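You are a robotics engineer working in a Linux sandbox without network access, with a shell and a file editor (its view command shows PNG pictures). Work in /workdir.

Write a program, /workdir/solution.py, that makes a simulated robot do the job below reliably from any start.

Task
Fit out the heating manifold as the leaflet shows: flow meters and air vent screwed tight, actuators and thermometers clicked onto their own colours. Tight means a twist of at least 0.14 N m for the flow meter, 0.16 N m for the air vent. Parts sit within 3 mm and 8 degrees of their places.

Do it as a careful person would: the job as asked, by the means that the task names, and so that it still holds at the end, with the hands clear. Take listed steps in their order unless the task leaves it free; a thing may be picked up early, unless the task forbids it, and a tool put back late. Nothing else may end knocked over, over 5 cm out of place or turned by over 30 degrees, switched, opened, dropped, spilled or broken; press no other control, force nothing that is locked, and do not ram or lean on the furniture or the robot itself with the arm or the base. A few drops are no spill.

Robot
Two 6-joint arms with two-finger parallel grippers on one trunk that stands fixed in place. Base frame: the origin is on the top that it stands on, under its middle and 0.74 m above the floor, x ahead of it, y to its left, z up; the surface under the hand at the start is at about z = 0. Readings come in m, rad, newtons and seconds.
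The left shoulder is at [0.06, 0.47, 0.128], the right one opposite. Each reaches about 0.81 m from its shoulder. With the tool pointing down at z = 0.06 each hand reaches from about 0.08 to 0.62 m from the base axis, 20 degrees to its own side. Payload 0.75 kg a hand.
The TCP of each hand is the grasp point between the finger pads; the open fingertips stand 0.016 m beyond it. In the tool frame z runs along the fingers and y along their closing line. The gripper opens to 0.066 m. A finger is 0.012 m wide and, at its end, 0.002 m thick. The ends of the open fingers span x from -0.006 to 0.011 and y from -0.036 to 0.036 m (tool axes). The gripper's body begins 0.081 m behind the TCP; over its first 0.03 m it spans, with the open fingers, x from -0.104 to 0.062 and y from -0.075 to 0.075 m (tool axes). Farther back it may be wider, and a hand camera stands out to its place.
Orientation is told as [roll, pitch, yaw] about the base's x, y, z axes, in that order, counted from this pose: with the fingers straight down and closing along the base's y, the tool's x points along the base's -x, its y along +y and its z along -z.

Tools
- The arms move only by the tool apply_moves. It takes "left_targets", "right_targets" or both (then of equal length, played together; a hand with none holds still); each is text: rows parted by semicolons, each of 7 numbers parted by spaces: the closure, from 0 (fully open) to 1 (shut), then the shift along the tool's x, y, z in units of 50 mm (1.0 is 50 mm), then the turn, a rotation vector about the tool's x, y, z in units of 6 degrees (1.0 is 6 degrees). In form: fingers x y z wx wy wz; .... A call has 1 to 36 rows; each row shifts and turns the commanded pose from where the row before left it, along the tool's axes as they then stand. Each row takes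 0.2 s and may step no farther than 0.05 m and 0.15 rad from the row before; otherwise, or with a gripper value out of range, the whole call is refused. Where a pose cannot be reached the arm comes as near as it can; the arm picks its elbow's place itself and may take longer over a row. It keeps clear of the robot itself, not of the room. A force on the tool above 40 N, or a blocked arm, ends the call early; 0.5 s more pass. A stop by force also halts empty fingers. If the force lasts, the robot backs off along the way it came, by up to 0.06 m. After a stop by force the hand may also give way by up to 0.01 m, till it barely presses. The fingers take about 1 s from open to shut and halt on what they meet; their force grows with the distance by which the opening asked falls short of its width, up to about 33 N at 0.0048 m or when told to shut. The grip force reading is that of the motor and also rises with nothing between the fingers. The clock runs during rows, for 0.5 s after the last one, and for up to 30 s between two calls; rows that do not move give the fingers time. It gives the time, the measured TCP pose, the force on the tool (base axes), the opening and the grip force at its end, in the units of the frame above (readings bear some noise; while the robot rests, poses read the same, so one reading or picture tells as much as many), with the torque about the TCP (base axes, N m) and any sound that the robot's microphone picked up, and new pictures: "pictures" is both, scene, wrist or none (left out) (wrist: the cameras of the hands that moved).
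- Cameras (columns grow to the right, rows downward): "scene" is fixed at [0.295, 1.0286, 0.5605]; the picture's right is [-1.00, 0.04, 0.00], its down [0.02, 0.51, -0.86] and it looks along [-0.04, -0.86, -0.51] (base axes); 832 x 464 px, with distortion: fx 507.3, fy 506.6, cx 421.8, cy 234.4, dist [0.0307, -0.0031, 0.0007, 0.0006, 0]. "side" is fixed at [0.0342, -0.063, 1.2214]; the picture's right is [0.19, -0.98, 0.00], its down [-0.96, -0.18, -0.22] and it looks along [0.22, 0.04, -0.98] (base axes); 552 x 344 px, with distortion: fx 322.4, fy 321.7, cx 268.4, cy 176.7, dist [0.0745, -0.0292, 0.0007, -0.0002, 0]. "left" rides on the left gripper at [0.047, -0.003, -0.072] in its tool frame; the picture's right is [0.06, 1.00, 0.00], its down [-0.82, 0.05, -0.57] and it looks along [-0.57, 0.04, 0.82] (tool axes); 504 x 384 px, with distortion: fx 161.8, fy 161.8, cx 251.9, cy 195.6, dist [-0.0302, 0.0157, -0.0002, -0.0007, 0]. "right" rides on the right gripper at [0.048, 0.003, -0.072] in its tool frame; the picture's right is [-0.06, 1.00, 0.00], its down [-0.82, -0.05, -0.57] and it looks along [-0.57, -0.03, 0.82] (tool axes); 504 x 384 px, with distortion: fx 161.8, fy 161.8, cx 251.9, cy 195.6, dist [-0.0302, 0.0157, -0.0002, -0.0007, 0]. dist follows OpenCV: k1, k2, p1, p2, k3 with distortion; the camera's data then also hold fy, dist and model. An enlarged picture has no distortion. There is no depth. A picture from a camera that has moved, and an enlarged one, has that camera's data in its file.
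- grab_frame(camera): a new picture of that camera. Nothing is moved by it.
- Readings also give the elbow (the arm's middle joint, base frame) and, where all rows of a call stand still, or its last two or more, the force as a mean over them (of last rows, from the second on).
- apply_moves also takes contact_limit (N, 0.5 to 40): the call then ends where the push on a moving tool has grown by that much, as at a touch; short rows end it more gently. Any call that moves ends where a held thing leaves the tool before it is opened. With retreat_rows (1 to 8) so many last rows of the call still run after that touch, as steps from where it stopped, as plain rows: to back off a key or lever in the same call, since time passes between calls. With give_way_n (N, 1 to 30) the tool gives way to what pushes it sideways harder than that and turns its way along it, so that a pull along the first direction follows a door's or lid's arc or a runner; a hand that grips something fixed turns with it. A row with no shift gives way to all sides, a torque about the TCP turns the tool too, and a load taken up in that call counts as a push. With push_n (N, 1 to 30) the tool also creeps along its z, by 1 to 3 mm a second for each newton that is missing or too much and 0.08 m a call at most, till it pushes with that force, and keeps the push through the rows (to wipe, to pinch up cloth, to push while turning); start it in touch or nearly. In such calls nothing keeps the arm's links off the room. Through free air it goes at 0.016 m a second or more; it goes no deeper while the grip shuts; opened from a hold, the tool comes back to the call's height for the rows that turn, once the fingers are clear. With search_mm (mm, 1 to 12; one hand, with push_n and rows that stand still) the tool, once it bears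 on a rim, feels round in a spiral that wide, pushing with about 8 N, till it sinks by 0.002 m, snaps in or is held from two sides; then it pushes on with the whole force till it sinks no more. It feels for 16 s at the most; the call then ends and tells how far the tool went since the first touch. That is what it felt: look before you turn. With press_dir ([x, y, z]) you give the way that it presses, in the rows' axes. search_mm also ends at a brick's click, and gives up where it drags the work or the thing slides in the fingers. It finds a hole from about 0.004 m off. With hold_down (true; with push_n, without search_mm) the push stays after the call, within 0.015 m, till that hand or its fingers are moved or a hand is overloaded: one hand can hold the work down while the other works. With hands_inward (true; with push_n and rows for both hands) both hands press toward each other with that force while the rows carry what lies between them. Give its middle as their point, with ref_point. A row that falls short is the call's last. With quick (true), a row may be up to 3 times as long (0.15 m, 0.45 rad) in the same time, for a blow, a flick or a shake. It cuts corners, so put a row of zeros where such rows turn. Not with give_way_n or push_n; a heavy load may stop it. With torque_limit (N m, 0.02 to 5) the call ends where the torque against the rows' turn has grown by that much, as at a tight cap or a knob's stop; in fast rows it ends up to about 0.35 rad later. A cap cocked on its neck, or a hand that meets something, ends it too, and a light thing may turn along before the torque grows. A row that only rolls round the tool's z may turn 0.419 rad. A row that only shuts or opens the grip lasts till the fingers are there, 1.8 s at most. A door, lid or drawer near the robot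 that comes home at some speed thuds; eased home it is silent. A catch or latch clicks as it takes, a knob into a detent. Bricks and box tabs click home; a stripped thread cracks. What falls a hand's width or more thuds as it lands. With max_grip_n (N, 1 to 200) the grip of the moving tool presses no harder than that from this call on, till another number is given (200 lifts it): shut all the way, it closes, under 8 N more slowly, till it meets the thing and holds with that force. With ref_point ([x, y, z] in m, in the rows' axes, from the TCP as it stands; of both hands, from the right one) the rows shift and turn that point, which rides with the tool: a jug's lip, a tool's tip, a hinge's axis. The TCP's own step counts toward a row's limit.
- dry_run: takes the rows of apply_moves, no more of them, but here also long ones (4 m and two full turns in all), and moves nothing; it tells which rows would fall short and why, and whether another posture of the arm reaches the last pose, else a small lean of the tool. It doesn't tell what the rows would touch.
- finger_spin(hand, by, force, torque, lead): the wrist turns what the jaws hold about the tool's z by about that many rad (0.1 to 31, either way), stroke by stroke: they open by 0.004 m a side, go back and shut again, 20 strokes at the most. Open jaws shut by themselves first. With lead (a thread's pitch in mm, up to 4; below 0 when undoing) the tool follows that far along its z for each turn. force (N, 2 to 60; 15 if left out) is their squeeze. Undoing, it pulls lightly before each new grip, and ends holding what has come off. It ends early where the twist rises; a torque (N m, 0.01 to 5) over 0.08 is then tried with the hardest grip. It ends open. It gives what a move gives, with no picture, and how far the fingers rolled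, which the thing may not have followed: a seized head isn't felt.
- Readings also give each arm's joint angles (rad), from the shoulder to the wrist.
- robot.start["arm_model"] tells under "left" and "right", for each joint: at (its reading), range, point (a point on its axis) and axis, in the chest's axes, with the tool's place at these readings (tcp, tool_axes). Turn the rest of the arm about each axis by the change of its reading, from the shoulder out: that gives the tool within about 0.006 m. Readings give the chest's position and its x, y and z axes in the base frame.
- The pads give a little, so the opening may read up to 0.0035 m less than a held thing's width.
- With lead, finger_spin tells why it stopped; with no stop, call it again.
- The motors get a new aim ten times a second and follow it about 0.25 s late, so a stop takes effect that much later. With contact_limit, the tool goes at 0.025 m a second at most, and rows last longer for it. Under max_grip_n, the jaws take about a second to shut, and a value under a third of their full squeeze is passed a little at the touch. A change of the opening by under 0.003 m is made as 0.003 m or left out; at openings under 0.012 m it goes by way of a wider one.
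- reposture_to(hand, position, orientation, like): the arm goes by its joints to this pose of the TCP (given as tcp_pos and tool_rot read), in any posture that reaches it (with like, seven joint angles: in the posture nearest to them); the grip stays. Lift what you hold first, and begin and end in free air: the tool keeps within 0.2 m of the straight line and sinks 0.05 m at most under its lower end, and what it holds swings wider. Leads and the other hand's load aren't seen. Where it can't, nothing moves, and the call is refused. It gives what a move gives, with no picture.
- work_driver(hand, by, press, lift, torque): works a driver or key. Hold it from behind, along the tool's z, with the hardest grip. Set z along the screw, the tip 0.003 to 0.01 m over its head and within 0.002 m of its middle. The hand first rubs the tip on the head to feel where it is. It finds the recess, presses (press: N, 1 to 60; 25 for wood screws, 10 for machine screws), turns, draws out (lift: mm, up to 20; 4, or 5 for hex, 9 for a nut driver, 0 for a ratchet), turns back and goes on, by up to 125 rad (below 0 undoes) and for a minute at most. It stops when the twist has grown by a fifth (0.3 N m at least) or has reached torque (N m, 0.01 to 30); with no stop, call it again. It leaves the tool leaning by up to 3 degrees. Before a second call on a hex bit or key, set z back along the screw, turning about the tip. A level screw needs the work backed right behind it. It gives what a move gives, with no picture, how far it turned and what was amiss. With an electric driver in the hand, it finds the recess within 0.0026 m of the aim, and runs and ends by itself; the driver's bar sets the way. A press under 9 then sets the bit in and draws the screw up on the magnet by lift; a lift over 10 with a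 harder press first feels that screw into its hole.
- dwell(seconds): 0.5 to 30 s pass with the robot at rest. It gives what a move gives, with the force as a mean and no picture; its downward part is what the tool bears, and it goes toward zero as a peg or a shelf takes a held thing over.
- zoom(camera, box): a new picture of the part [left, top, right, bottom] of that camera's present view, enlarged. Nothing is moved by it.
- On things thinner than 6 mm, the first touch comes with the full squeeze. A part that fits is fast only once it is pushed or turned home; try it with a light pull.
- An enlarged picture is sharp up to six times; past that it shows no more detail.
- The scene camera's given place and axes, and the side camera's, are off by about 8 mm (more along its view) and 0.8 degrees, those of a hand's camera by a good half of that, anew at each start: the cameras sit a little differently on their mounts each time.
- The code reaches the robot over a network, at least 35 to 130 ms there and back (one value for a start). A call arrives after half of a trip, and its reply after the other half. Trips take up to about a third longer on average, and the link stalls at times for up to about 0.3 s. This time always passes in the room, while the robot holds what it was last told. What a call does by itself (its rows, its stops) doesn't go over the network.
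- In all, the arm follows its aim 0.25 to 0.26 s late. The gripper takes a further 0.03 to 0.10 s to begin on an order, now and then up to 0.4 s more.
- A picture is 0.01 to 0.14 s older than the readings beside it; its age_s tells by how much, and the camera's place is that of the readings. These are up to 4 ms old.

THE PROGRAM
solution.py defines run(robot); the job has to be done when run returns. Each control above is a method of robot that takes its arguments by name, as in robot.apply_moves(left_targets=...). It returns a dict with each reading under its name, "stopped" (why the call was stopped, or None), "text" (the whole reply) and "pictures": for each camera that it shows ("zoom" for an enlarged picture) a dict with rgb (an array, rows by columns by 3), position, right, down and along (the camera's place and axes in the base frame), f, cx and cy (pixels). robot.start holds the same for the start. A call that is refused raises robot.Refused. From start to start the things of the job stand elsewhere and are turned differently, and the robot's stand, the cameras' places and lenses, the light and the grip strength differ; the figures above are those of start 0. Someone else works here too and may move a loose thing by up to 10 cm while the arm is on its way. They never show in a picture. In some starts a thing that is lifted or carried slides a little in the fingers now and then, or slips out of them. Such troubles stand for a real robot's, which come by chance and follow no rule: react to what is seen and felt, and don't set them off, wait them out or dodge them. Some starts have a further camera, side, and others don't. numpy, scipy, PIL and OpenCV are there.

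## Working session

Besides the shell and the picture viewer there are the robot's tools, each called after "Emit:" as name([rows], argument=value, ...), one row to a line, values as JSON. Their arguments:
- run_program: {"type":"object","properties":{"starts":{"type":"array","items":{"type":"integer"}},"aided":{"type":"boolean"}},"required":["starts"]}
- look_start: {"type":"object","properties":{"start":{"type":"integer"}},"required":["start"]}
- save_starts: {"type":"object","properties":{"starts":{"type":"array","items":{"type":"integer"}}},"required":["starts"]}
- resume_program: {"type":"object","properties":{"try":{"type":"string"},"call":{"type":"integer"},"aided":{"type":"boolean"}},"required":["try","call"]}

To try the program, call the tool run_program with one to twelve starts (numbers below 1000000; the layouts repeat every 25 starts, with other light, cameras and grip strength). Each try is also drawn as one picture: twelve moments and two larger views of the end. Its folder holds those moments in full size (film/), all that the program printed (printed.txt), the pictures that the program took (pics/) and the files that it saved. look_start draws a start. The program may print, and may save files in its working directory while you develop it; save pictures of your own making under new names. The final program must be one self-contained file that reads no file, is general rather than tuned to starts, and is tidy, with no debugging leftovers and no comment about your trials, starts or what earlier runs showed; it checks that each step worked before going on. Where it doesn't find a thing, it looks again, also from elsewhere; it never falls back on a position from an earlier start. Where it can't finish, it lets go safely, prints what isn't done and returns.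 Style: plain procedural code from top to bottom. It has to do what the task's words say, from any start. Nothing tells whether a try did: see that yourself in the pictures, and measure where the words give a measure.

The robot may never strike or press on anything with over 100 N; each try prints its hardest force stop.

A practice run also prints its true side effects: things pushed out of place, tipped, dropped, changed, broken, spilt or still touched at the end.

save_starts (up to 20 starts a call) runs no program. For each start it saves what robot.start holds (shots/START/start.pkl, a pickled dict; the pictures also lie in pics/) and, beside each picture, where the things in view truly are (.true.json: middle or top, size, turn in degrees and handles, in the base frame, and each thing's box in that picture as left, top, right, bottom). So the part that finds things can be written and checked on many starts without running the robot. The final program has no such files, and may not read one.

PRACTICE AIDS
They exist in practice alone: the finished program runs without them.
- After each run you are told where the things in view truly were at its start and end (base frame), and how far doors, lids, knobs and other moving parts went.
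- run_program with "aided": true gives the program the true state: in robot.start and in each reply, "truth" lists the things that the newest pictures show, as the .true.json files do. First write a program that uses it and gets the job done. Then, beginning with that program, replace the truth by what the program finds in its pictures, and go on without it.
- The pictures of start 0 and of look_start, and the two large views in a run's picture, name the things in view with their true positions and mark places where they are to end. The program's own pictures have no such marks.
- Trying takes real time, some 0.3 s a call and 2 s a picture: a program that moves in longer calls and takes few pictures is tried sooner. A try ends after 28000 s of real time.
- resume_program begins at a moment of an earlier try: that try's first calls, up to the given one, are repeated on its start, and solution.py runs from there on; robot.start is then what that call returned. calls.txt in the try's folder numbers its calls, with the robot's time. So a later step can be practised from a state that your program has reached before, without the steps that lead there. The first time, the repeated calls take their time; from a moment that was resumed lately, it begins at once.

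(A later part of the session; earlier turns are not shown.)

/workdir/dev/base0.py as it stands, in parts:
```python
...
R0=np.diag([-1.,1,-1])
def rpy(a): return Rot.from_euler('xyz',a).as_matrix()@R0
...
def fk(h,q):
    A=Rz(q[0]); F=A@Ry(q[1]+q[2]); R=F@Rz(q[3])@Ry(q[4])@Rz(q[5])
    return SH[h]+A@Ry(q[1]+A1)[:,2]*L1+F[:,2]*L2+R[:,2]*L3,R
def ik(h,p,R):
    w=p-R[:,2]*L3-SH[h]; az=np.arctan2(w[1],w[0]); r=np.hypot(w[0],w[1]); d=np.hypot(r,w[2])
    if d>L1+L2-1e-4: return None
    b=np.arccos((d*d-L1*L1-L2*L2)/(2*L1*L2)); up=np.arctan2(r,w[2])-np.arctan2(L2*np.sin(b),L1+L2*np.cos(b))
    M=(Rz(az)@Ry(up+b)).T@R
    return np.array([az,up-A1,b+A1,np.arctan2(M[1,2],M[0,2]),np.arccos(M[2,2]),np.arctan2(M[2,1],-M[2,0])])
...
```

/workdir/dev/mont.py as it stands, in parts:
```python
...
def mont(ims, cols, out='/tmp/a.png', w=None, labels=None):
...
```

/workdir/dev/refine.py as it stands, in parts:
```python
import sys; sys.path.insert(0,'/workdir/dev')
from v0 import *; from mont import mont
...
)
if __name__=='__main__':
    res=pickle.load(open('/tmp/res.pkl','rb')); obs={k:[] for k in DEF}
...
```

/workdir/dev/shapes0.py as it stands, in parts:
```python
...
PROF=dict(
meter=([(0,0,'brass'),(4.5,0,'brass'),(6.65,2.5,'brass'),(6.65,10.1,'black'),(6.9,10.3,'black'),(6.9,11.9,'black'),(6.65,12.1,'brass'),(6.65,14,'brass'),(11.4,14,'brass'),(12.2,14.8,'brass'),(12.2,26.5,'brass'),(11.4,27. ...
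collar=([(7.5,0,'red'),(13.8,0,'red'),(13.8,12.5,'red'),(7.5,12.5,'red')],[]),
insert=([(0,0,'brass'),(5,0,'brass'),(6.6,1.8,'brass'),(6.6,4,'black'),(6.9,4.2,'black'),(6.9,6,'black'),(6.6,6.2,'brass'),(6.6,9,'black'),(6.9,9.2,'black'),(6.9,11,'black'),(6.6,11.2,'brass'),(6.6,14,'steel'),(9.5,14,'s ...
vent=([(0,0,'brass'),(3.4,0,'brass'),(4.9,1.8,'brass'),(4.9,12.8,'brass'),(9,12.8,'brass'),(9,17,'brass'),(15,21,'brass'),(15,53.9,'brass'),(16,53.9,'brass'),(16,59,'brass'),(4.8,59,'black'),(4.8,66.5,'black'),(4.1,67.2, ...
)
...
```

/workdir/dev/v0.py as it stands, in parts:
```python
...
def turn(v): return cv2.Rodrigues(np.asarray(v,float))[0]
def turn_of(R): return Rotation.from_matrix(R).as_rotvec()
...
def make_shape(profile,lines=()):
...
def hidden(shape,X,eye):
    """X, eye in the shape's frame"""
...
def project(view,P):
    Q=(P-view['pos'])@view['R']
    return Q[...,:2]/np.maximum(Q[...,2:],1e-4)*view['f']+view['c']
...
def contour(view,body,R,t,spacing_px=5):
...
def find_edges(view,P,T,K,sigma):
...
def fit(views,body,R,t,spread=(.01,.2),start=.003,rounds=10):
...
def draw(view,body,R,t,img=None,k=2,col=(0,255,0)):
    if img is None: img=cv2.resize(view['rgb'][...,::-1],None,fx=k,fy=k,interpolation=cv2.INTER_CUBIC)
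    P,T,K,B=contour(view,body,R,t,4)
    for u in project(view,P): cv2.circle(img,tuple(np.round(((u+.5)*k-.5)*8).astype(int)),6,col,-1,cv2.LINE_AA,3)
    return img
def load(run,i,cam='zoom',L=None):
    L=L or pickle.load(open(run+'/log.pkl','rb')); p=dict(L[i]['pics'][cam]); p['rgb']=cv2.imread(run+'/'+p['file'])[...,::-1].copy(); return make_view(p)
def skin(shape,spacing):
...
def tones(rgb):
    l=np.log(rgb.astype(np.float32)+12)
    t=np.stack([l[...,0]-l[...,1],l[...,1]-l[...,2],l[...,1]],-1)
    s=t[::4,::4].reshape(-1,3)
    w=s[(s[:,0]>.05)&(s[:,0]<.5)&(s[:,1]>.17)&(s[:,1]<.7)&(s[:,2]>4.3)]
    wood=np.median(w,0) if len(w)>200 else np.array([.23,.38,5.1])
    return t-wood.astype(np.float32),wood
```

```bash
cd /workdir; cat > dev/d0.py <<'EOF'
from v0 import *
from shapes0 import PROF
SHAPES={k:make_shape(*v) for k,v in PROF.items()}
TONES=dict(
wood=[(0,0,0,.04,.04,.2),(.09,.09,-.45,.06,.06,.3),(.15,.14,-.9,.08,.08,.3),(-.05,-.06,.2,.035,.04,.12)],
brass=[(.08,.55,-.25,.1,.18,.35),(-.06,.25,.25,.06,.15,.15)],
white=[(-.16,-.26,.25,.04,.06,.2)],
grey=[(-.14,-.23,-.1,.05,.06,.4)],
glass=[(-.08,-.16,-.2,.07,.07,.3)],
black=[(0,-.05,-1.4,.12,.17,.4)],
red=[(.9,-.15,-.95,.22,.14,.4),(.4,-.22,-.35,.17,.08,.25)],
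blue=[(-.5,-.65,-.4,.15,.13,.4),(-.3,-.45,0,.08,.08,.2)],
green=[(-.65,.15,-.3,.22,.2,.4)],
yellow=[(-.06,.6,.1,.06,.22,.25)],
orange=[(.4,.4,-.3,.14,.22,.3)],
)
def likeness(tone):
    p={m:sum(np.exp(-.5*(((tone-np.float32(g[:3]))/np.float32(g[3:]))**2).sum(-1)) for g in gs) for m,gs in TONES.items()}
    wood=p['wood']*3+.02
    out={m:(2*v/(v+wood)-1).astype(np.float32) for m,v in p.items()}
    other=np.max([v for m,v in p.items() if m!='wood'],0)
    out['wood']=(2*p['wood']*3/(wood+other)-1).astype(np.float32)
    return out
def rests(name):
    """(tilt of the axis from upright in degrees, height of origin)"""
    sh=SHAPES[name]; kind=name.split()[-1]
    out=[]
    for deg in dict(meter=[98],vent=[88],actuator=[90,0],dial=[0],collar=[0],insert=[0])[kind]:
        a=np.radians(deg); out.append((a,np.max(sh['rz'][:,0]*np.sin(a)-sh['rz'][:,1]*np.cos(a))))
    return out
SKIN={k:skin(s,.0025) for k,s in SHAPES.items()}
CELL=.002; LEVEL=.015
def plan_view(view,centre,half):
    n=int(half/CELL)*2; g=(np.arange(2*n)-n+.5)*CELL/2
    P=np.stack([*np.meshgrid(centre[0]+g,centre[1]+g),np.full((2*n,2*n),LEVEL)],-1)
    uv=project(view,P).astype(np.float32); tone,_=tones(cv2.GaussianBlur(view['rgb'],(0,0),.6))
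    t=cv2.remap(tone,uv[...,0],uv[...,1],cv2.INTER_LINEAR,borderMode=cv2.BORDER_REPLICATE)
    H,W=tone.shape[:2]; d=P-view['pos']
    seen=(uv>0).all(-1)&(uv<[W-1,H-1]).all(-1)&(-d[...,2]>.5*np.linalg.norm(d,axis=-1))
    small=lambda m: cv2.resize(m.astype(np.float32),(n,n),interpolation=cv2.INTER_AREA)
    maps={m:small(v) for m,v in likeness(t).items()}; seen=small(seen)>.99
    disc=lambda r: cv2.getStructuringElement(cv2.MORPH_ELLIPSE,(2*r+1,2*r+1))
    dark=cv2.morphologyEx((small(t[...,2])<-1.0).astype(np.uint8),cv2.MORPH_OPEN,disc(4))
    seen&=cv2.dilate(dark,disc(1))==0
    bulk=cv2.morphologyEx(((maps['wood']<0)|~seen).astype(np.uint8),cv2.MORPH_OPEN,disc(16))
    for m in maps: maps[m]=maps[m]*seen
    return dict(maps=maps,seen=seen,bulk=cv2.dilate(bulk,disc(1))>0,corner=np.array(centre[:2])-(n-1)/2*CELL,eye=view['pos'])
def stamp(plan,name,R,t,half):
    """cell weights by material of the part as the camera would see it, around cell of t"""
    X,N,A,M=SKIN[name]; P=t+X@R.T; d=plan['eye']-P; d/=np.linalg.norm(d,axis=1)[:,None]
    w=((N@R.T)*d).sum(1); k=(w>0)&(M!='steel'); 
    k[k]=~hidden(SHAPES[name],X[k],(plan['eye']-t)@R)
    P,d,w,M=P[k],d[k],(w*A)[k]/d[k,2]/CELL**2,M[k]
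    ij=np.clip(np.round(((P-d*((P[:,2]-LEVEL)/d[:,2])[:,None])[:,:2]-t[:2]-R[:2,2]*SHAPES[name]['high']/2)/CELL).astype(int)+half,0,2*half)
    cell=ij[:,1]*(2*half+1)+ij[:,0]
    out={m:np.bincount(cell[M==m],w[M==m],(2*half+1)**2).reshape(2*half+1,-1).astype(np.float32) for m in set(M)}
    return out
def pose_of(name,tilt,height,heading,xy):
    R=turn([0,0,heading])@turn([0,tilt,0]); return R,np.append(xy-R[:2,2]*SHAPES[name]['high']/2,height)
def detect(plan,names):
    maps=plan['maps']; half=22; reach=14; pad=half+reach
    big={m:np.pad(v,pad) for m,v in maps.items()}
    lure=np.max([maps[m] for m in ('brass','white','grey','red','blue')],0); lure[plan['bulk']]=-1
    lure=cv2.GaussianBlur(np.maximum(lure,0),(0,0),2); found=[]
    for _ in range(25):
        i,j=np.unravel_index(lure.argmax(),lure.shape)
        if lure[i,j]<.45: break
        xy=plan['corner']+np.array([j,i])*CELL; win={m:v[i:i+2*pad+1,j:j+2*pad+1] for m,v in big.items()}; best=None
        for name in names:
            for tilt,height in rests(name):
                for heading in (np.arange(0,2*np.pi,np.pi/10) if 0<tilt<3 else [0]):
                    R,t=pose_of(name,tilt,height,heading,xy); st=stamp(plan,name,R,t,half)
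                    score=sum(cv2.matchTemplate(win[m],w,cv2.TM_CCORR) for m,w in st.items()); area=sum(st.values())
                    cover=cv2.GaussianBlur(area,(0,0),1.2)[half-reach:half+reach+1,half-reach:half+reach+1][::-1,::-1]
                    score=np.where(cover>.3,score,-999); a,b=np.unravel_index(score.argmax(),score.shape)
                    if best is None or score[a,b]>best[0]: best=(score[a,b],name,R,t+np.array([b-reach,a-reach,0])*CELL,area,a-reach,b-reach)
        score,name,R,t,area,a,b=best
        wipe=np.zeros(big['wood'].shape,np.float32); wipe[i+pad,j+pad]=50
        if score>.3*area.sum():
            found.append(dict(name=name,R=R,t=t,score=score/area.sum()))
            wipe[i+a+reach:i+a+reach+2*half+1,j+b+reach:j+b+reach+2*half+1]+=area
        wipe=cv2.GaussianBlur(wipe,(0,0),2.5)
        lure[wipe[pad:-pad,pad:-pad]>.1]=0
    return found
EOF
cat > /tmp/t3.py <<'EOF'
import sys,time; sys.path.insert(0,'/workdir/dev')
from d0 import *; from mont import mont
out=[]
for s in (0,4,9):
    run=f'runs/006_start{s}'; L=pickle.load(open(run+'/log.pkl','rb'))
    F=[i for i,d in enumerate(L) if d['tag']=='survey' and 'zoom' in d['pics']]
    for i in (F[0],F[2],F[10],F[19]):
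        v=load(run,i,'zoom',L); t0=time.time(); plan=plan_view(v,v['pos'],.3); t1=time.time()
        found=detect(plan,list(SHAPES)); print(s,i,round(t1-t0,2),round(time.time()-t1,2),[(f['name'],round(float(f['score']),2)) for f in found])
        img=None
        for f in found:
            body=[(SHAPES[f['name']],np.zeros(3))]; R,t,q,_=fit([v],body,f['R'],f['t'],(.01,.1),.003,8)
            img=draw(v,body,R,t,img); u=project(v,t)*2; cv2.putText(img,f"{f['name'][:3]} {f['score']:.2f} {q:.2f}",(int(u[0])+25,int(u[1])),0,.7,(255,0,0),2)
        out.append(img if img is not None else v['rgb'])
mont(out,3,w=560)
EOF
python3 /tmp/t3.py | cut -c1-60
```

```text
0 26 0.27 7.3 [('vent', 0.54), ('meter', 0.4), ('red dial', 
0 30 0.23 7.22 [('meter', 0.62), ('meter', 0.6), ('meter', 0
0 46 0.22 7.1 [('meter', 0.55), ('meter', 0.48), ('vent', 0.
0 100 0.24 7.23 [('green actuator', 0.79), ('blue actuator',
4 26 0.22 3.43 [('blue dial', 0.48), ('meter', 0.48), ('mete
4 30 0.22 7.11 [('meter', 0.51), ('meter', 0.32), ('meter', 
4 46 0.22 7.21 [('vent', 0.59), ('green actuator', 0.6), ('g
4 100 0.23 7.24 [('green actuator', 0.42), ('yellow actuator
9 26 0.22 5.51 [('vent', 0.4), ('collar', 0.85)]
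9 30 0.24 7.24 [('meter', 0.34), ('meter', 0.46), ('meter', 
9 46 0.22 7.2 [('green actuator', 0.63), ('meter', 0.4), ('i
9 100 0.22 7.13 [('green actuator', 0.41), ('blue actuator',
```

View /tmp/a.png

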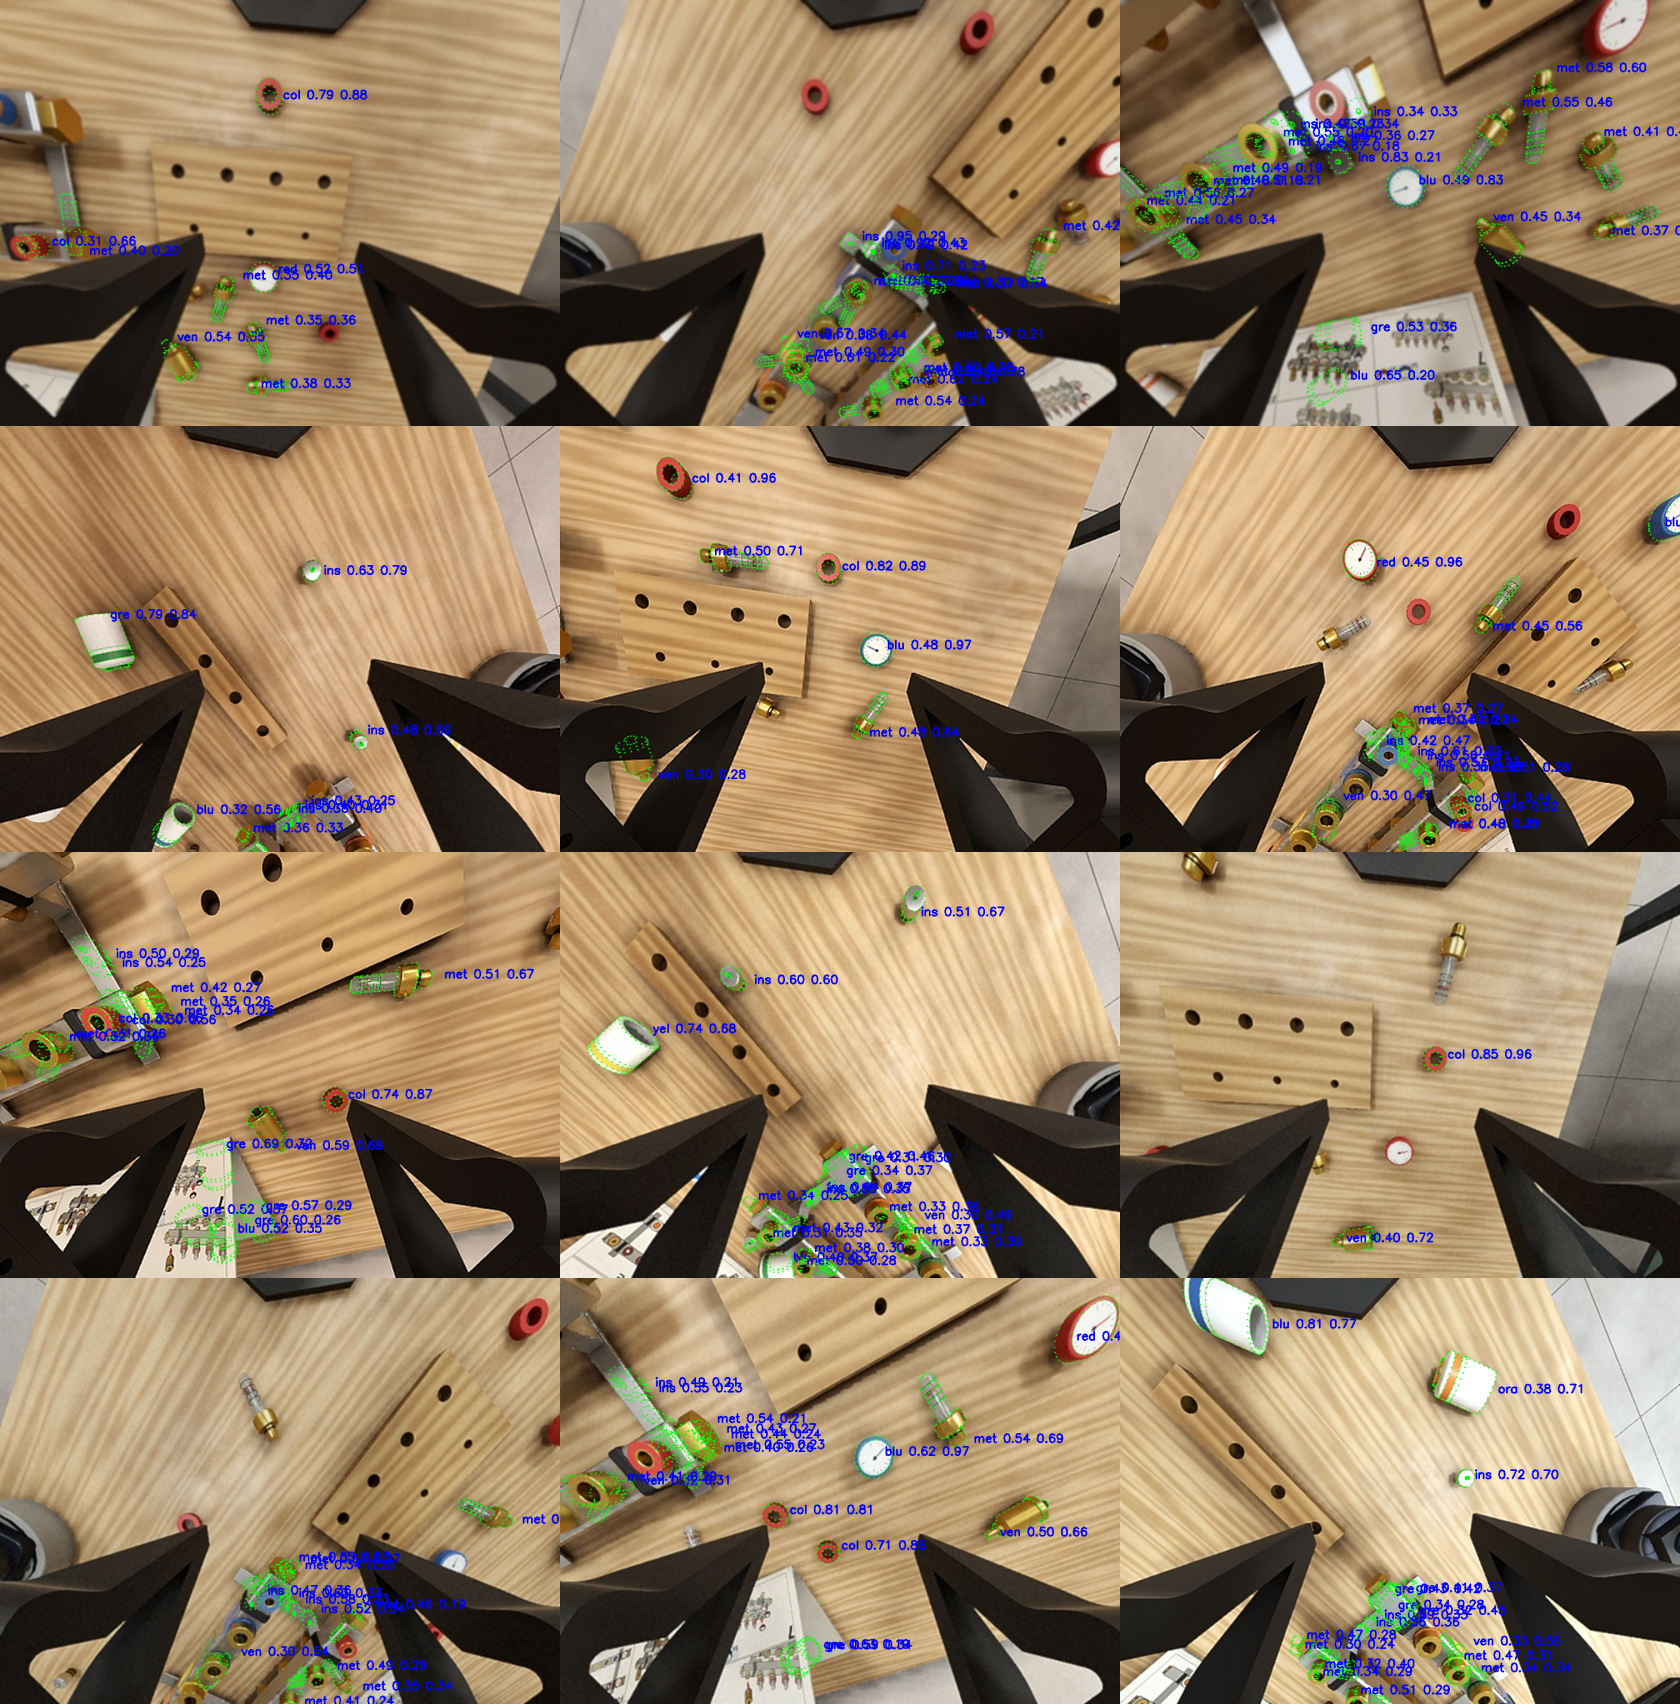

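```bash
cd /workdir; cat > dev/ba.py <<'EOF'
import sys,time; sys.path.insert(0,'/workdir/dev')
from d0 import *
from scipy.optimize import least_squares
NM={'locking collar':'collar','valve insert':'insert','flow meter':'meter'}
def search(plan,name,xy,reach=16):
    maps=plan['maps']; half=22; pad=half+reach; j,i=np.round((xy-plan['corner'])/CELL).astype(int); n=len(plan['seen'])
    if not(0<=i<n and 0<=j<n): return None
    win={m:np.pad(v,pad)[i:i+2*pad+1,j:j+2*pad+1] for m,v in maps.items()}; best=None; xy=plan['corner']+np.array([j,i])*CELL
    tilt,height=rests(name)[0]
    for heading in (np.arange(0,2*np.pi,np.pi/12) if 0<tilt<3 else [0]):
        R,t=pose_of(name,tilt,height,heading,xy); st=stamp(plan,name,R,t,half)
        score=sum(cv2.matchTemplate(win[m],w,cv2.TM_CCORR) for m,w in st.items())/sum(st.values()).sum(); a,b=np.unravel_index(score.argmax(),score.shape)
        if best is None or score[a,b]>best[0]: best=(score[a,b],R,t+np.array([b-reach,a-reach,0])*CELL)
    return best
def dark_mask(v):
    m=cv2.morphologyEx((v['lab'][...,0]<24).astype(np.uint8),cv2.MORPH_OPEN,np.ones((11,11),np.uint8)); return cv2.dilate(m,np.ones((7,7),np.uint8))>0
def fit_cam(v,world,start=.002,rounds=8,spread=(.02,.1)):
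    v0=(v['pos0'],v['R0'])
    for k in range(rounds):
        pr=np.diag(1/np.repeat(spread,3)**2); A=pr.copy(); b=-pr@np.concatenate([v['pos']-v0[0],turn_of(v['R']@v0[1].T)]); qs={}
        for key,(body,R,t) in world.items():
            if key not in v['use']: continue
            P,T,K,B=contour(v,body,R,t)
            if not len(P): continue
            px=v['f']/np.median((P-v['pos'])@v['R'][:,2]); sigma=max(1.3,start*px*.65**k)
            uv,n,e,w,ins=find_edges(v,P,T,K,sigma); u=np.clip(uv.round().astype(int),0,np.array(v['dark'].shape[::-1])-1); ins&=~v['dark'][u[:,1],u[:,0]]; w=w*ins
            G=jac(v,P,n); J=-np.hstack([G,np.cross(P-v['pos'],G)]); ww=w/(1+(e/(.6*sigma))**2)/sigma**2
            A+=J.T@(J*ww[:,None]); b+=J.T@(e*ww); qs[key]=(w*(abs(e)<1.3)).sum()/max(ins.sum(),20)
        x=np.linalg.solve(A,b); v['pos']=v['pos']+x[:3]; v['R']=turn(x[3:])@v['R']
    v['q']=qs; v['sd']=np.sqrt(np.diag(np.linalg.inv(A)))
if __name__=='__main__':
  for s in map(int,sys.argv[1:]):
    run=f'runs/006_start{s}'; L=pickle.load(open(run+'/log.pkl','rb')); truth=[(NM.get(t['name'],t['name']),np.array(t['centre'])) for t in L[0]['truth']]
    views=[]; axes={k:[] for k in range(16)}
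    for i,d in enumerate(L):
        if d['tag']=='survey' and 'zoom' in d['pics']:
            v=load(run,i,'zoom',L); v.update(i=i,hand=d['cam'],pos0=v['pos'].copy(),R0=v['R'].copy(),read=L[i-1]); v['dark']=dark_mask(v); plan=plan_view(v,v['pos'],.36); got={}
            for k,(name,c) in enumerate(truth):
                u=project(v,c)
                if not(0<u[0]<504 and 0<u[1]<383) or (c-v['pos'])@v['R'][:,2]<.05: continue
                b=search(plan,name,c[:2])
                if b is None or b[0]<.2: continue
                R,t,q,_=fit([v],[(SHAPES[name],np.zeros(3))],b[1],b[2],(.01,.1),.003,8)
                if q>.5: got[k]=(project(v,t+R[:,2]*SHAPES[name]['high']/2),R[:,2])
            if len(got)<2: continue
            def res(x):
                w=dict(v,pos=v['pos0']+x[:3],R=turn(x[3:])@v['R0'])
                return np.concatenate([x[:3]/.008,x[3:]/.06]+[project(w,truth[k][1])-g[0] for k,g in got.items()])
            r=least_squares(res,np.zeros(6),loss='soft_l1',x_scale=.01); x=r.x; v['pos']=v['pos0']+x[:3]; v['R']=turn(x[3:])@v['R0']
            v['use']=[k for k,e in zip(got,r.fun[6:].reshape(-1,2)) if abs(e).max()<3]
            for k in v['use']: axes[k].append(turn(x[3:])@got[k][1])
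            if len(v['use'])>=2: views.append(v)
    world={}
    for k,(name,c) in enumerate(truth):
        if not axes[k]: continue
        tilt,height=rests(name)[0]; a=np.median(axes[k],0); R,t=pose_of(name,tilt,height,np.arctan2(a[1],a[0]),c[:2]); world[k]=([(SHAPES[name],np.zeros(3))],R,t)
    for it in range(3):
        for v in views: fit_cam(v,world,.0015,5)
        for k,(body,R,t) in world.items():
            R,t,q,_=fit([v for v in views if k in v['use']],body,R,t,(.0002,.02 if R[2,2]<.5 else .0005),.0015,4); world[k]=(body,R,t)
    for v in views:
        print(s,v['hand'],v['i'],len(v['use']),'dp',((v['pos']-v['pos0'])*1000).round(1),'dR',np.degrees(turn_of(v['R']@v['R0'].T)).round(1),'sd',(v['sd'][:3].max()*1000).round(1),'q',np.round(np.mean(list(v['q'].values())),2),file=open('/tmp/ba.txt','a'))
    pickle.dump((dict((k,(truth[k][0],R,t)) for k,(b,R,t) in world.items()),[{k:x for k,x in v.items() if k not in('rgb','lab','dark')} for v in views]),open(f'/tmp/ba{s}.pkl','wb'))
EOF
rm -f /tmp/ba.txt; export OMP_NUM_THREADS=1 OPENBLAS_NUM_THREADS=1; (python3 dev/ba.py 0 4 & python3 dev/ba.py 9; wait); grep '^4' /tmp/ba.txt
```

```text
4 left 26 4 dp [ 4.9 -3.2  6. ] dR [-0.1  1.1  4.9] sd 4.8 q 0.75
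4 left 28 8 dp [-2.8 -0.2  6.3] dR [-0.6  0.1  4.9] sd 0.9 q 0.78
4 left 30 5 dp [-4.6 -0.6  5.3] dR [-0.3  0.2  4.9] sd 1.8 q 0.73
4 left 32 4 dp [-7.3  2.1  4.2] dR [-0.3 -0.2  4.7] sd 5.9 q 0.67
4 left 34 2 dp [-13.    2.   13.4] dR [ 0.1 -0.3  5.6] sd 15.2 q 0.41
4 left 36 2 dp [-5.3  6.3  5. ] dR [-1.5  0.5  4.4] sd 9.3 q 0.8
4 left 38 6 dp [-3.6 -1.6  7.8] dR [-1.8  0.5  4.7] sd 1.1 q 0.71
4 left 40 3 dp [-2.6  7.   5.1] dR [-1.2 -0.1  4.8] sd 2.9 q 0.83
4 left 42 2 dp [-12.1   1.2   7.8] dR [-0.7  0.   4.8] sd 8.0 q 0.68
4 left 44 3 dp [-4.9  5.5  4.2] dR [-2.1  1.8  4.3] sd 4.9 q 0.79
4 left 46 2 dp [-8.1 17.1  7.7] dR [-4.6 -0.2  4.4] sd 9.2 q 0.77
4 left 48 3 dp [-5.4  3.5  4.9] dR [-2.1 -0.7  5. ] sd 2.9 q 0.78
4 left 50 3 dp [-2.4  5.4  4.6] dR [-2.7  0.1  5.3] sd 1.9 q 0.74
4 left 52 4 dp [1.7 3.8 9.3] dR [-1.7 -1.2  5.4] sd 2.0 q 0.74
4 left 54 2 dp [-10.5   5.5  -1.9] dR [-4.5 -0.5  4.7] sd 3.0 q 0.85
4 left 56 4 dp [-2.1  0.   6.2] dR [-0.2 -0.2  4.9] sd 1.0 q 0.68
4 left 58 3 dp [-2.3 -5.6  5.8] dR [-1.3  0.   4.9] sd 7.1 q 0.73
4 right 96 2 dp [ 1.8 -1.8 -1.2] dR [ 1.1 -0.8 -2.8] sd 10.3 q 0.72
4 right 98 5 dp [-0.4  1.6 -0.2] dR [ 1.2 -0.3 -3. ] sd 2.5 q 0.72
4 right 100 4 dp [-2.1  0.5 -1. ] dR [ 1.6  0.4 -3. ] sd 1.3 q 0.71
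4 right 102 4 dp [-3.7 -0.5 -0. ] dR [ 1.7  1.  -2.9] sd 1.7 q 0.7
4 right 104 4 dp [1.6 2.5 4.6] dR [ 1.2  2.1 -2.8] sd 2.2 q 0.69
4 right 106 5 dp [ 0.4 -0.1  0.7] dR [ 2.   0.8 -2.7] sd 0.9 q 0.76
4 right 108 4 dp [-5.7  1.   0.4] dR [ 1.8  0.4 -2.9] sd 1.8 q 0.83
4 right 110 4 dp [-0.6  0.2  1.6] dR [ 1.4  0.6 -2.8] sd 2.7 q 0.69
4 right 112 3 dp [-2.5 -1.4 -0.8] dR [ 2.2  0.4 -2.5] sd 4.6 q 0.79
4 right 114 4 dp [-2.9  1.2  1. ] dR [ 2.2  0.7 -2.9] sd 2.9 q 0.8
4 right 116 3 dp [ 0.8 -2.7 -0.1] dR [ 2.4  0.1 -2.9] sd 2.8 q 0.71
4 right 122 2 dp [-2.6 -6.9  1. ] dR [ 3.2 -0.5 -3.6] sd 7.1 q 0.72
4 right 124 2 dp [ 2.4 -0.9  2.1] dR [ 3.   0.7 -3.1] sd 2.4 q 0.68
4 right 126 3 dp [-0.9 -0.2 -1.5] dR [ 1.  -0.8 -3. ] sd 2.7 q 0.73
4 right 128 2 dp [-2.1  3.6  3.4] dR [ 0.8 -1.4 -3. ] sd 4.9 q 0.72
```

```bash
cd /workdir; cat > /tmp/t4.py <<'EOF'
import sys; sys.path.insert(0,'/workdir/dev')
from d0 import *; import base0 as B
from scipy.optimize import least_squares
np.set_printoptions(precision=1,suppress=True,linewidth=200)
def sag(q):
    e=np.sin(q[1]+q[2]); p,R=B.fk('left',q*[0,1,1,1,1,1]); s=np.sin(q[1]+B.A1)
    w=np.array([np.cos(q[1]+q[2])*-np.sin(q[3]),np.cos(q[3]),np.sin(q[1]+q[2])*np.sin(q[3])]); f=np.array([e,0,np.cos(q[1]+q[2])]); m=np.cross(R[:,2],[0,0,-1])
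    return np.array([0,s+.55*e+.13*m[1],e+.25*m[1],m@f,m@w,0])
for s in (0,4,9):
    world,views=pickle.load(open(f'/tmp/ba{s}.pkl','rb'))
    for h in ('left','right'):
        V=[v for v in views if v['hand']==h and len(v['use'])>=3]
        for v in V:
            p,R=np.array(v['read'][h+'_tcp_pos']),B.rpy(v['read'][h+'_tool_rot']); v['qq']=B.ik(h,p,R); v['cp']=R.T@(v['pos0']-p); v['cR']=R.T@v['R0']
            v['P']=np.array([world[k][2] for k in v['use']]); v['sag']=sag(v['qq'])
        def res(x,mode,prior=True):
            out=[]
            for v in V:
                p,R=B.fk(h,v['qq']+x[:6]+(mode>0)*x[12:18]*v['sag']); pos=p+R@(v['cp']+x[6:9])+(mode>1)*x[18:21]; Rc=turn((mode>1)*x[21:24])@R@turn(x[9:12])@v['cR']
                out.append(((v['P']-pos)@Rc-(v['P']-v['pos'])@v['R']).ravel()*1000*np.tile([1,1,.3],len(v['P'])))
            if prior: out+=[x[:6]/[.02,.02,.02,.03,.03,.1],x[6:9]/.004,x[9:12]/.007,x[12:18]/.02,x[18:21]/.005,x[21:24]/.01]
            return np.concatenate(out)
        for mode in (0,1,2):
            r=least_squares(res,np.zeros(24),args=(mode,),x_scale=.01); x=r.x*1000
            print(s,h,len(V),mode,'rms %.2f'%res(r.x,mode,False).std(),'q',x[:6],'cam',x[6:9],x[9:12],'sag',x[13:17],x[18:24] if mode>1 else '')
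print(V[0]['cp']*1000,V[0]['cR']*1000)
EOF
python3 /tmp/t4.py
```

```text
0 left 8 0 rms 0.55 q [  6.4  -1.8  -0.7 -17.9  -5.7  -1.7] cam [ 1.5 -1.  -1.3] [ -8.3 -11.9   0.1] sag [0. 0. 0. 0.] 
0 left 8 1 rms 0.52 q [  6.5 -11.3  -3.8 -18.1  -5.7  -1.9] cam [ 1.2 -0.9 -0.6] [ -7.8 -10.4   0.1] sag [6.1 5.2 2.8 5.3] 
0 left 8 2 rms 0.47 q [  4.6   0.7  -7.8 -14.6  -0.2  -3. ] cam [ 1.  -0.8 -1.2] [-7.3 -9.7  0.1] sag [-0.  -0.7 -1.1  4.1] [-1.8  0.8 -1.  -3.4 -2.   1.7]
0 right 10 0 rms 0.52 q [-18.8  -7.6   2.7  56.3   4.1 -18. ] cam [-1.9 -2.5  4.2] [ 1.1 -1.2  0.3] sag [0. 0. 0. 0.] 
0 right 10 1 rms 0.50 q [-18.9 -11.7   7.7  56.1   4.4 -18.3] cam [-2.3 -2.6  5. ] [0.5 0.4 0.3] sag [ 0.8 -3.6  5.7  8.1] 
0 right 10 2 rms 0.36 q [-16.6  -7.4   4.7  56.1   3.3 -17.2] cam [-2.5 -1.7  2.8] [2.9 1.  0.1] sag [-0.6 -4.7 -0.5  1.1] [ 0.8 -2.9 -2.1  3.3  3.  -1.2]
4 left 12 0 rms 0.70 q [ 10.4  -3.   -3.5 -29.5  -1.8 -74.2] cam [ 3.1  2.8 -3.7] [ 5.1  7.2 -0.6] sag [0. 0. 0. 0.] 
4 left 12 1 rms 0.63 q [ 10.3 -18.   -1.1 -29.1   0.9 -74.4] cam [ 2.4  2.7 -1.3] [ 5.2 10.1 -0.6] sag [ 7.5 -1.7 24.8 10.3] 
4 left 12 2 rms 0.36 q [  9.7   6.   -6.1 -31.9  -3.4 -78.8] cam [ 3.1  1.9 -4.5] [ 1.7  7.2 -0.6] sag [-4.6  0.8  0.5  5.8] [-2.8  3.1  0.3 -4.5 -7.1 -3.1]
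4 right 11 0 rms 0.89 q [-9.1 -6.3  0.6 36.8 -7.4 41.8] cam [ 0.2 -2.7  1.7] [-0.  -8.   0.6] sag [0. 0. 0. 0.] 
4 right 11 1 rms 0.83 q [ -9.2 -22.8  10.1  36.5 -10.2  41.6] cam [-0.9 -2.8  2.4] [-0.6 -4.8  0.6] sag [ 9.6 -4.2 33.4  2.4] 
4 right 11 2 rms 0.33 q [ -7.6  -4.9   1.1  28.6 -14.3  40.4] cam [-1.7 -1.4  0.4] [ 2.3 -2.2  0.4] sag [ 2.5 -3.6  0.4 -0.5] [-2.1 -3.4  0.3  5.9  7.3 -3.6]
9 left 11 0 rms 1.06 q [-12.5 -10.8  20.3  25.9 -37.  -20.7] cam [ 5.8 -2.7 -3.7] [-1.2  1.4 -0. ] sag [0. 0. 0. 0.] 
9 left 11 1 rms 1.04 q [-12.5 -16.   16.6  25.9 -43.4 -20.9] cam [ 5.6 -2.9 -4.9] [-2.   1.9  0. ] sag [ 3.5 10.7 23.  -5.9] 
9 left 11 2 rms 0.51 q [ -6.1  -2.5   1.4  30.6 -37.  -20. ] cam [ 6.1 -1.5 -1.4] [-0.4  1.   0.1] sag [ 0.4  5.4 -0.8  1.8] [-5.  -2.5  2.1  2.   5.  -4. ]
9 right 3 0 rms 0.38 q [-34.5 -13.8   4.5 109.4  -1.7  47.1] cam [4.1 1.1 0.6] [-2.1 -1.6  0.1] sag [0. 0. 0. 0.] 
9 right 3 1 rms 0.38 q [-34.6  -7.5   3.7 109.4  -0.9  47.1] cam [4.3 1.2 0.6] [-2.  -1.6  0.1] sag [-4.2 -0.9 -0.8  2.6] 
9 right 3 2 rms 0.30 q [-31.6  -5.1  -0.5  95.5  -1.7  41.5] cam [ 2.1  1.4 -0.2] [-1.3 -0.9  0. ] sag [-2.1 -3.6 -0.7  2. ] [-4.2 -2.7 -1.1  7.8  7.3 -6.4]
[ 47.    3.3 -71.3] [[ -59.1 -817.  -573.7]
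 [ 998.3  -48.4  -33.8]
 [  -0.1 -574.7  818.4]]
```

```bash
cd /workdir; ls; ls dev runs; cat dev/base0.py
```

```text
dev
pics
runs
shots
solution.py
start0
dev:
ba.py
base0.py
d0.py
mont.py
refine.py
shapes0.py
v0.py

runs:
002_start0
003_start0
004_start0
005_start0
006_start0
006_start4
006_start9
007_start4
import numpy as np, pickle, time, os, sys
from scipy.spatial.transform import Rotation as Rot
R0=np.diag([-1.,1,-1])
def rpy(a): return Rot.from_euler('xyz',a).as_matrix()@R0
def rv(v): return Rot.from_rotvec(v).as_matrix()
def lg(R): return Rot.from_matrix(R).as_rotvec()
S={}
LOG=[]
def rec(tag,r,**k):
    d={x:y for x,y in r.items() if x!='pictures'}
    d['pics']={c:{a:b for a,b in p.items() if a!='rgb'} for c,p in r.get('pictures',{}).items()}
    d['tag']=tag; d.update(k); d['cmd']={h:(S[h][0].copy(),S[h][1].copy()) for h in ('left','right')}
    LOG.append(d); pickle.dump(LOG,open('log.pkl','wb'))
def init(robot):
    S['robot']=robot; S['r']=robot.start
    for h in ('left','right'):
        S[h]=[np.array(robot.start[h+'_tcp_pos']),rpy(robot.start[h+'_tool_rot']),0.]
    rec('start',robot.start)
def meas(h):
    return np.array(S['r'][h+'_tcp_pos']),rpy(S['r'][h+'_tool_rot'])
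def rows_to(h,p,R,g,step=.04,rstep=.13,still=0):
    p0,Ra,_=S[h]
    w=lg(Ra.T@R); n=max(1,int(np.ceil(max(np.linalg.norm(p-p0)/step,np.linalg.norm(w)/rstep))))
    rows=[]
    for i in range(n):
        Ri=Ra@rv(w*i/n)
        rows.append([g,*(Ri.T@(p-p0)/n/.05),*(w/n/np.radians(6))])
    rows+=[[g,0,0,0,0,0,0]]*still
    return '; '.join(' '.join(f'{v:.5f}' for v in r) for r in rows)
def move(h,p=None,R=None,g=None,step=.04,rstep=.13,still=0,tag='move',**k):
    p=S[h][0] if p is None else np.array(p,float); R=S[h][1] if R is None else R; g=S[h][2] if g is None else g
    t=time.time()
    r=S['robot'].apply_moves(**{h+'_targets':rows_to(h,p,R,g,step,rstep,still)},**k)
    S[h]=[p,R,g]; S['r']=r; rec(tag,r,hand=h)
    pm,Rm=meas(h)
    print(tag,h,'t',r['time_s'],'cmd',p.round(4),'err',((pm-p)*1000).round(1),np.degrees(lg(Rm@R.T)).round(2),'F',r[h+'_contact_force'],'gap',r[h+'_finger_gap'],r['stopped'],f'{time.time()-t:.1f}s')
    return r
def zoom(cam,box,tag='zoom'):
    r=S['robot'].zoom(camera=cam,box=[int(b) for b in box]); rec(tag,r,cam=cam,box=box); return r['pictures']['zoom']
SH={'left':np.array([.06,.47,.128]),'right':np.array([.06,-.47,.128])}
LO=np.array([-3.054,-1.815,.035,-3.054,-1.832,-3.054]); HI=np.array([3.054,1.221,3.106,3.054,2.199,3.054])
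def Ry(a): c,s=np.cos(a),np.sin(a); return np.array([[c,0,s],[0,1,0],[-s,0,c]])
def Rz(a): c,s=np.cos(a),np.sin(a); return np.array([[c,-s,0],[s,c,0],[0,0,1]])
L1=np.hypot(.05955,.3); A1=np.arctan2(.05955,.3); L2=.3; L3=.1997
def fk(h,q):
    A=Rz(q[0]); F=A@Ry(q[1]+q[2]); R=F@Rz(q[3])@Ry(q[4])@Rz(q[5])
    return SH[h]+A@Ry(q[1]+A1)[:,2]*L1+F[:,2]*L2+R[:,2]*L3,R
def ik(h,p,R):
    w=p-R[:,2]*L3-SH[h]; az=np.arctan2(w[1],w[0]); r=np.hypot(w[0],w[1]); d=np.hypot(r,w[2])
    if d>L1+L2-1e-4: return None
    b=np.arccos((d*d-L1*L1-L2*L2)/(2*L1*L2)); up=np.arctan2(r,w[2])-np.arctan2(L2*np.sin(b),L1+L2*np.cos(b))
    M=(Rz(az)@Ry(up+b)).T@R
    return np.array([az,up-A1,b+A1,np.arctan2(M[1,2],M[0,2]),np.arccos(M[2,2]),np.arctan2(M[2,1],-M[2,0])])
def ok(q): return q is not None and (q>LO+.03).all() and (q<HI-.03).all()
def jmove(h,p,R,g=None,tag='jmove',**k):
    g=S[h][2] if g is None else g
    q0=ik(h,S[h][0],S[h][1]); q1=ik(h,np.array(p,float),R)
    if not ok(q1): print('unreachable',p); return None
    n=1
    while True:
        P=[fk(h,q0+(q1-q0)*i/n) for i in range(n+1)]
        st=[(a[1].T@(b[0]-a[0]),lg(a[1].T@b[1])) for a,b in zip(P,P[1:])]
        if max(max(np.linalg.norm(s[0])/.045,np.linalg.norm(s[1])/.14) for s in st)<1: break
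        n+=1
    for i in range(0,n,36):
        rows='; '.join(' '.join(f'{v:.5f}' for v in [g,*(s[0]/.05),*(s[1]/np.radians(6))]) for s in st[i:i+36])
        r=S['robot'].apply_moves(**{h+'_targets':rows},**k)
    S[h]=[np.array(p,float),R,g]; S['r']=r; rec(tag,r,hand=h)
    if r['stopped'] or 'short' in r['text']: print(tag,h,p,r['stopped'],[k for k in r if 'reach' in k])
    return r
def proj(c,P):
    d=np.array(P)-c['position']; z=d@c['along']
    return np.array([c['cx']+c['f']*(d@c['right'])/z, c['cy']+c['f']*(d@c['down'])/z])
def zat(cam,c,P,k=6,tag='zoom'):
    H,W=c['rgb'].shape[:2]; u=proj(c,P); w,h=W/k,H/k
    x=np.clip(u[0]-w/2,0,W-w); y=np.clip(u[1]-h/2,0,H-h)
    return zoom(cam,[x,y,x+w,y+h],tag)
_rec=rec
def rec(tag,r,**k):
    _rec(tag,r,**k)
    import cv2
    for c,p in r.get('pictures',{}).items():
        fn=f'im{len(LOG)-1:04d}_{c}.png'; cv2.imwrite(fn,p['rgb'][...,::-1]); LOG[-1]['pics'][c]['file']=fn
    pickle.dump(LOG,open('log.pkl','wb'))
```

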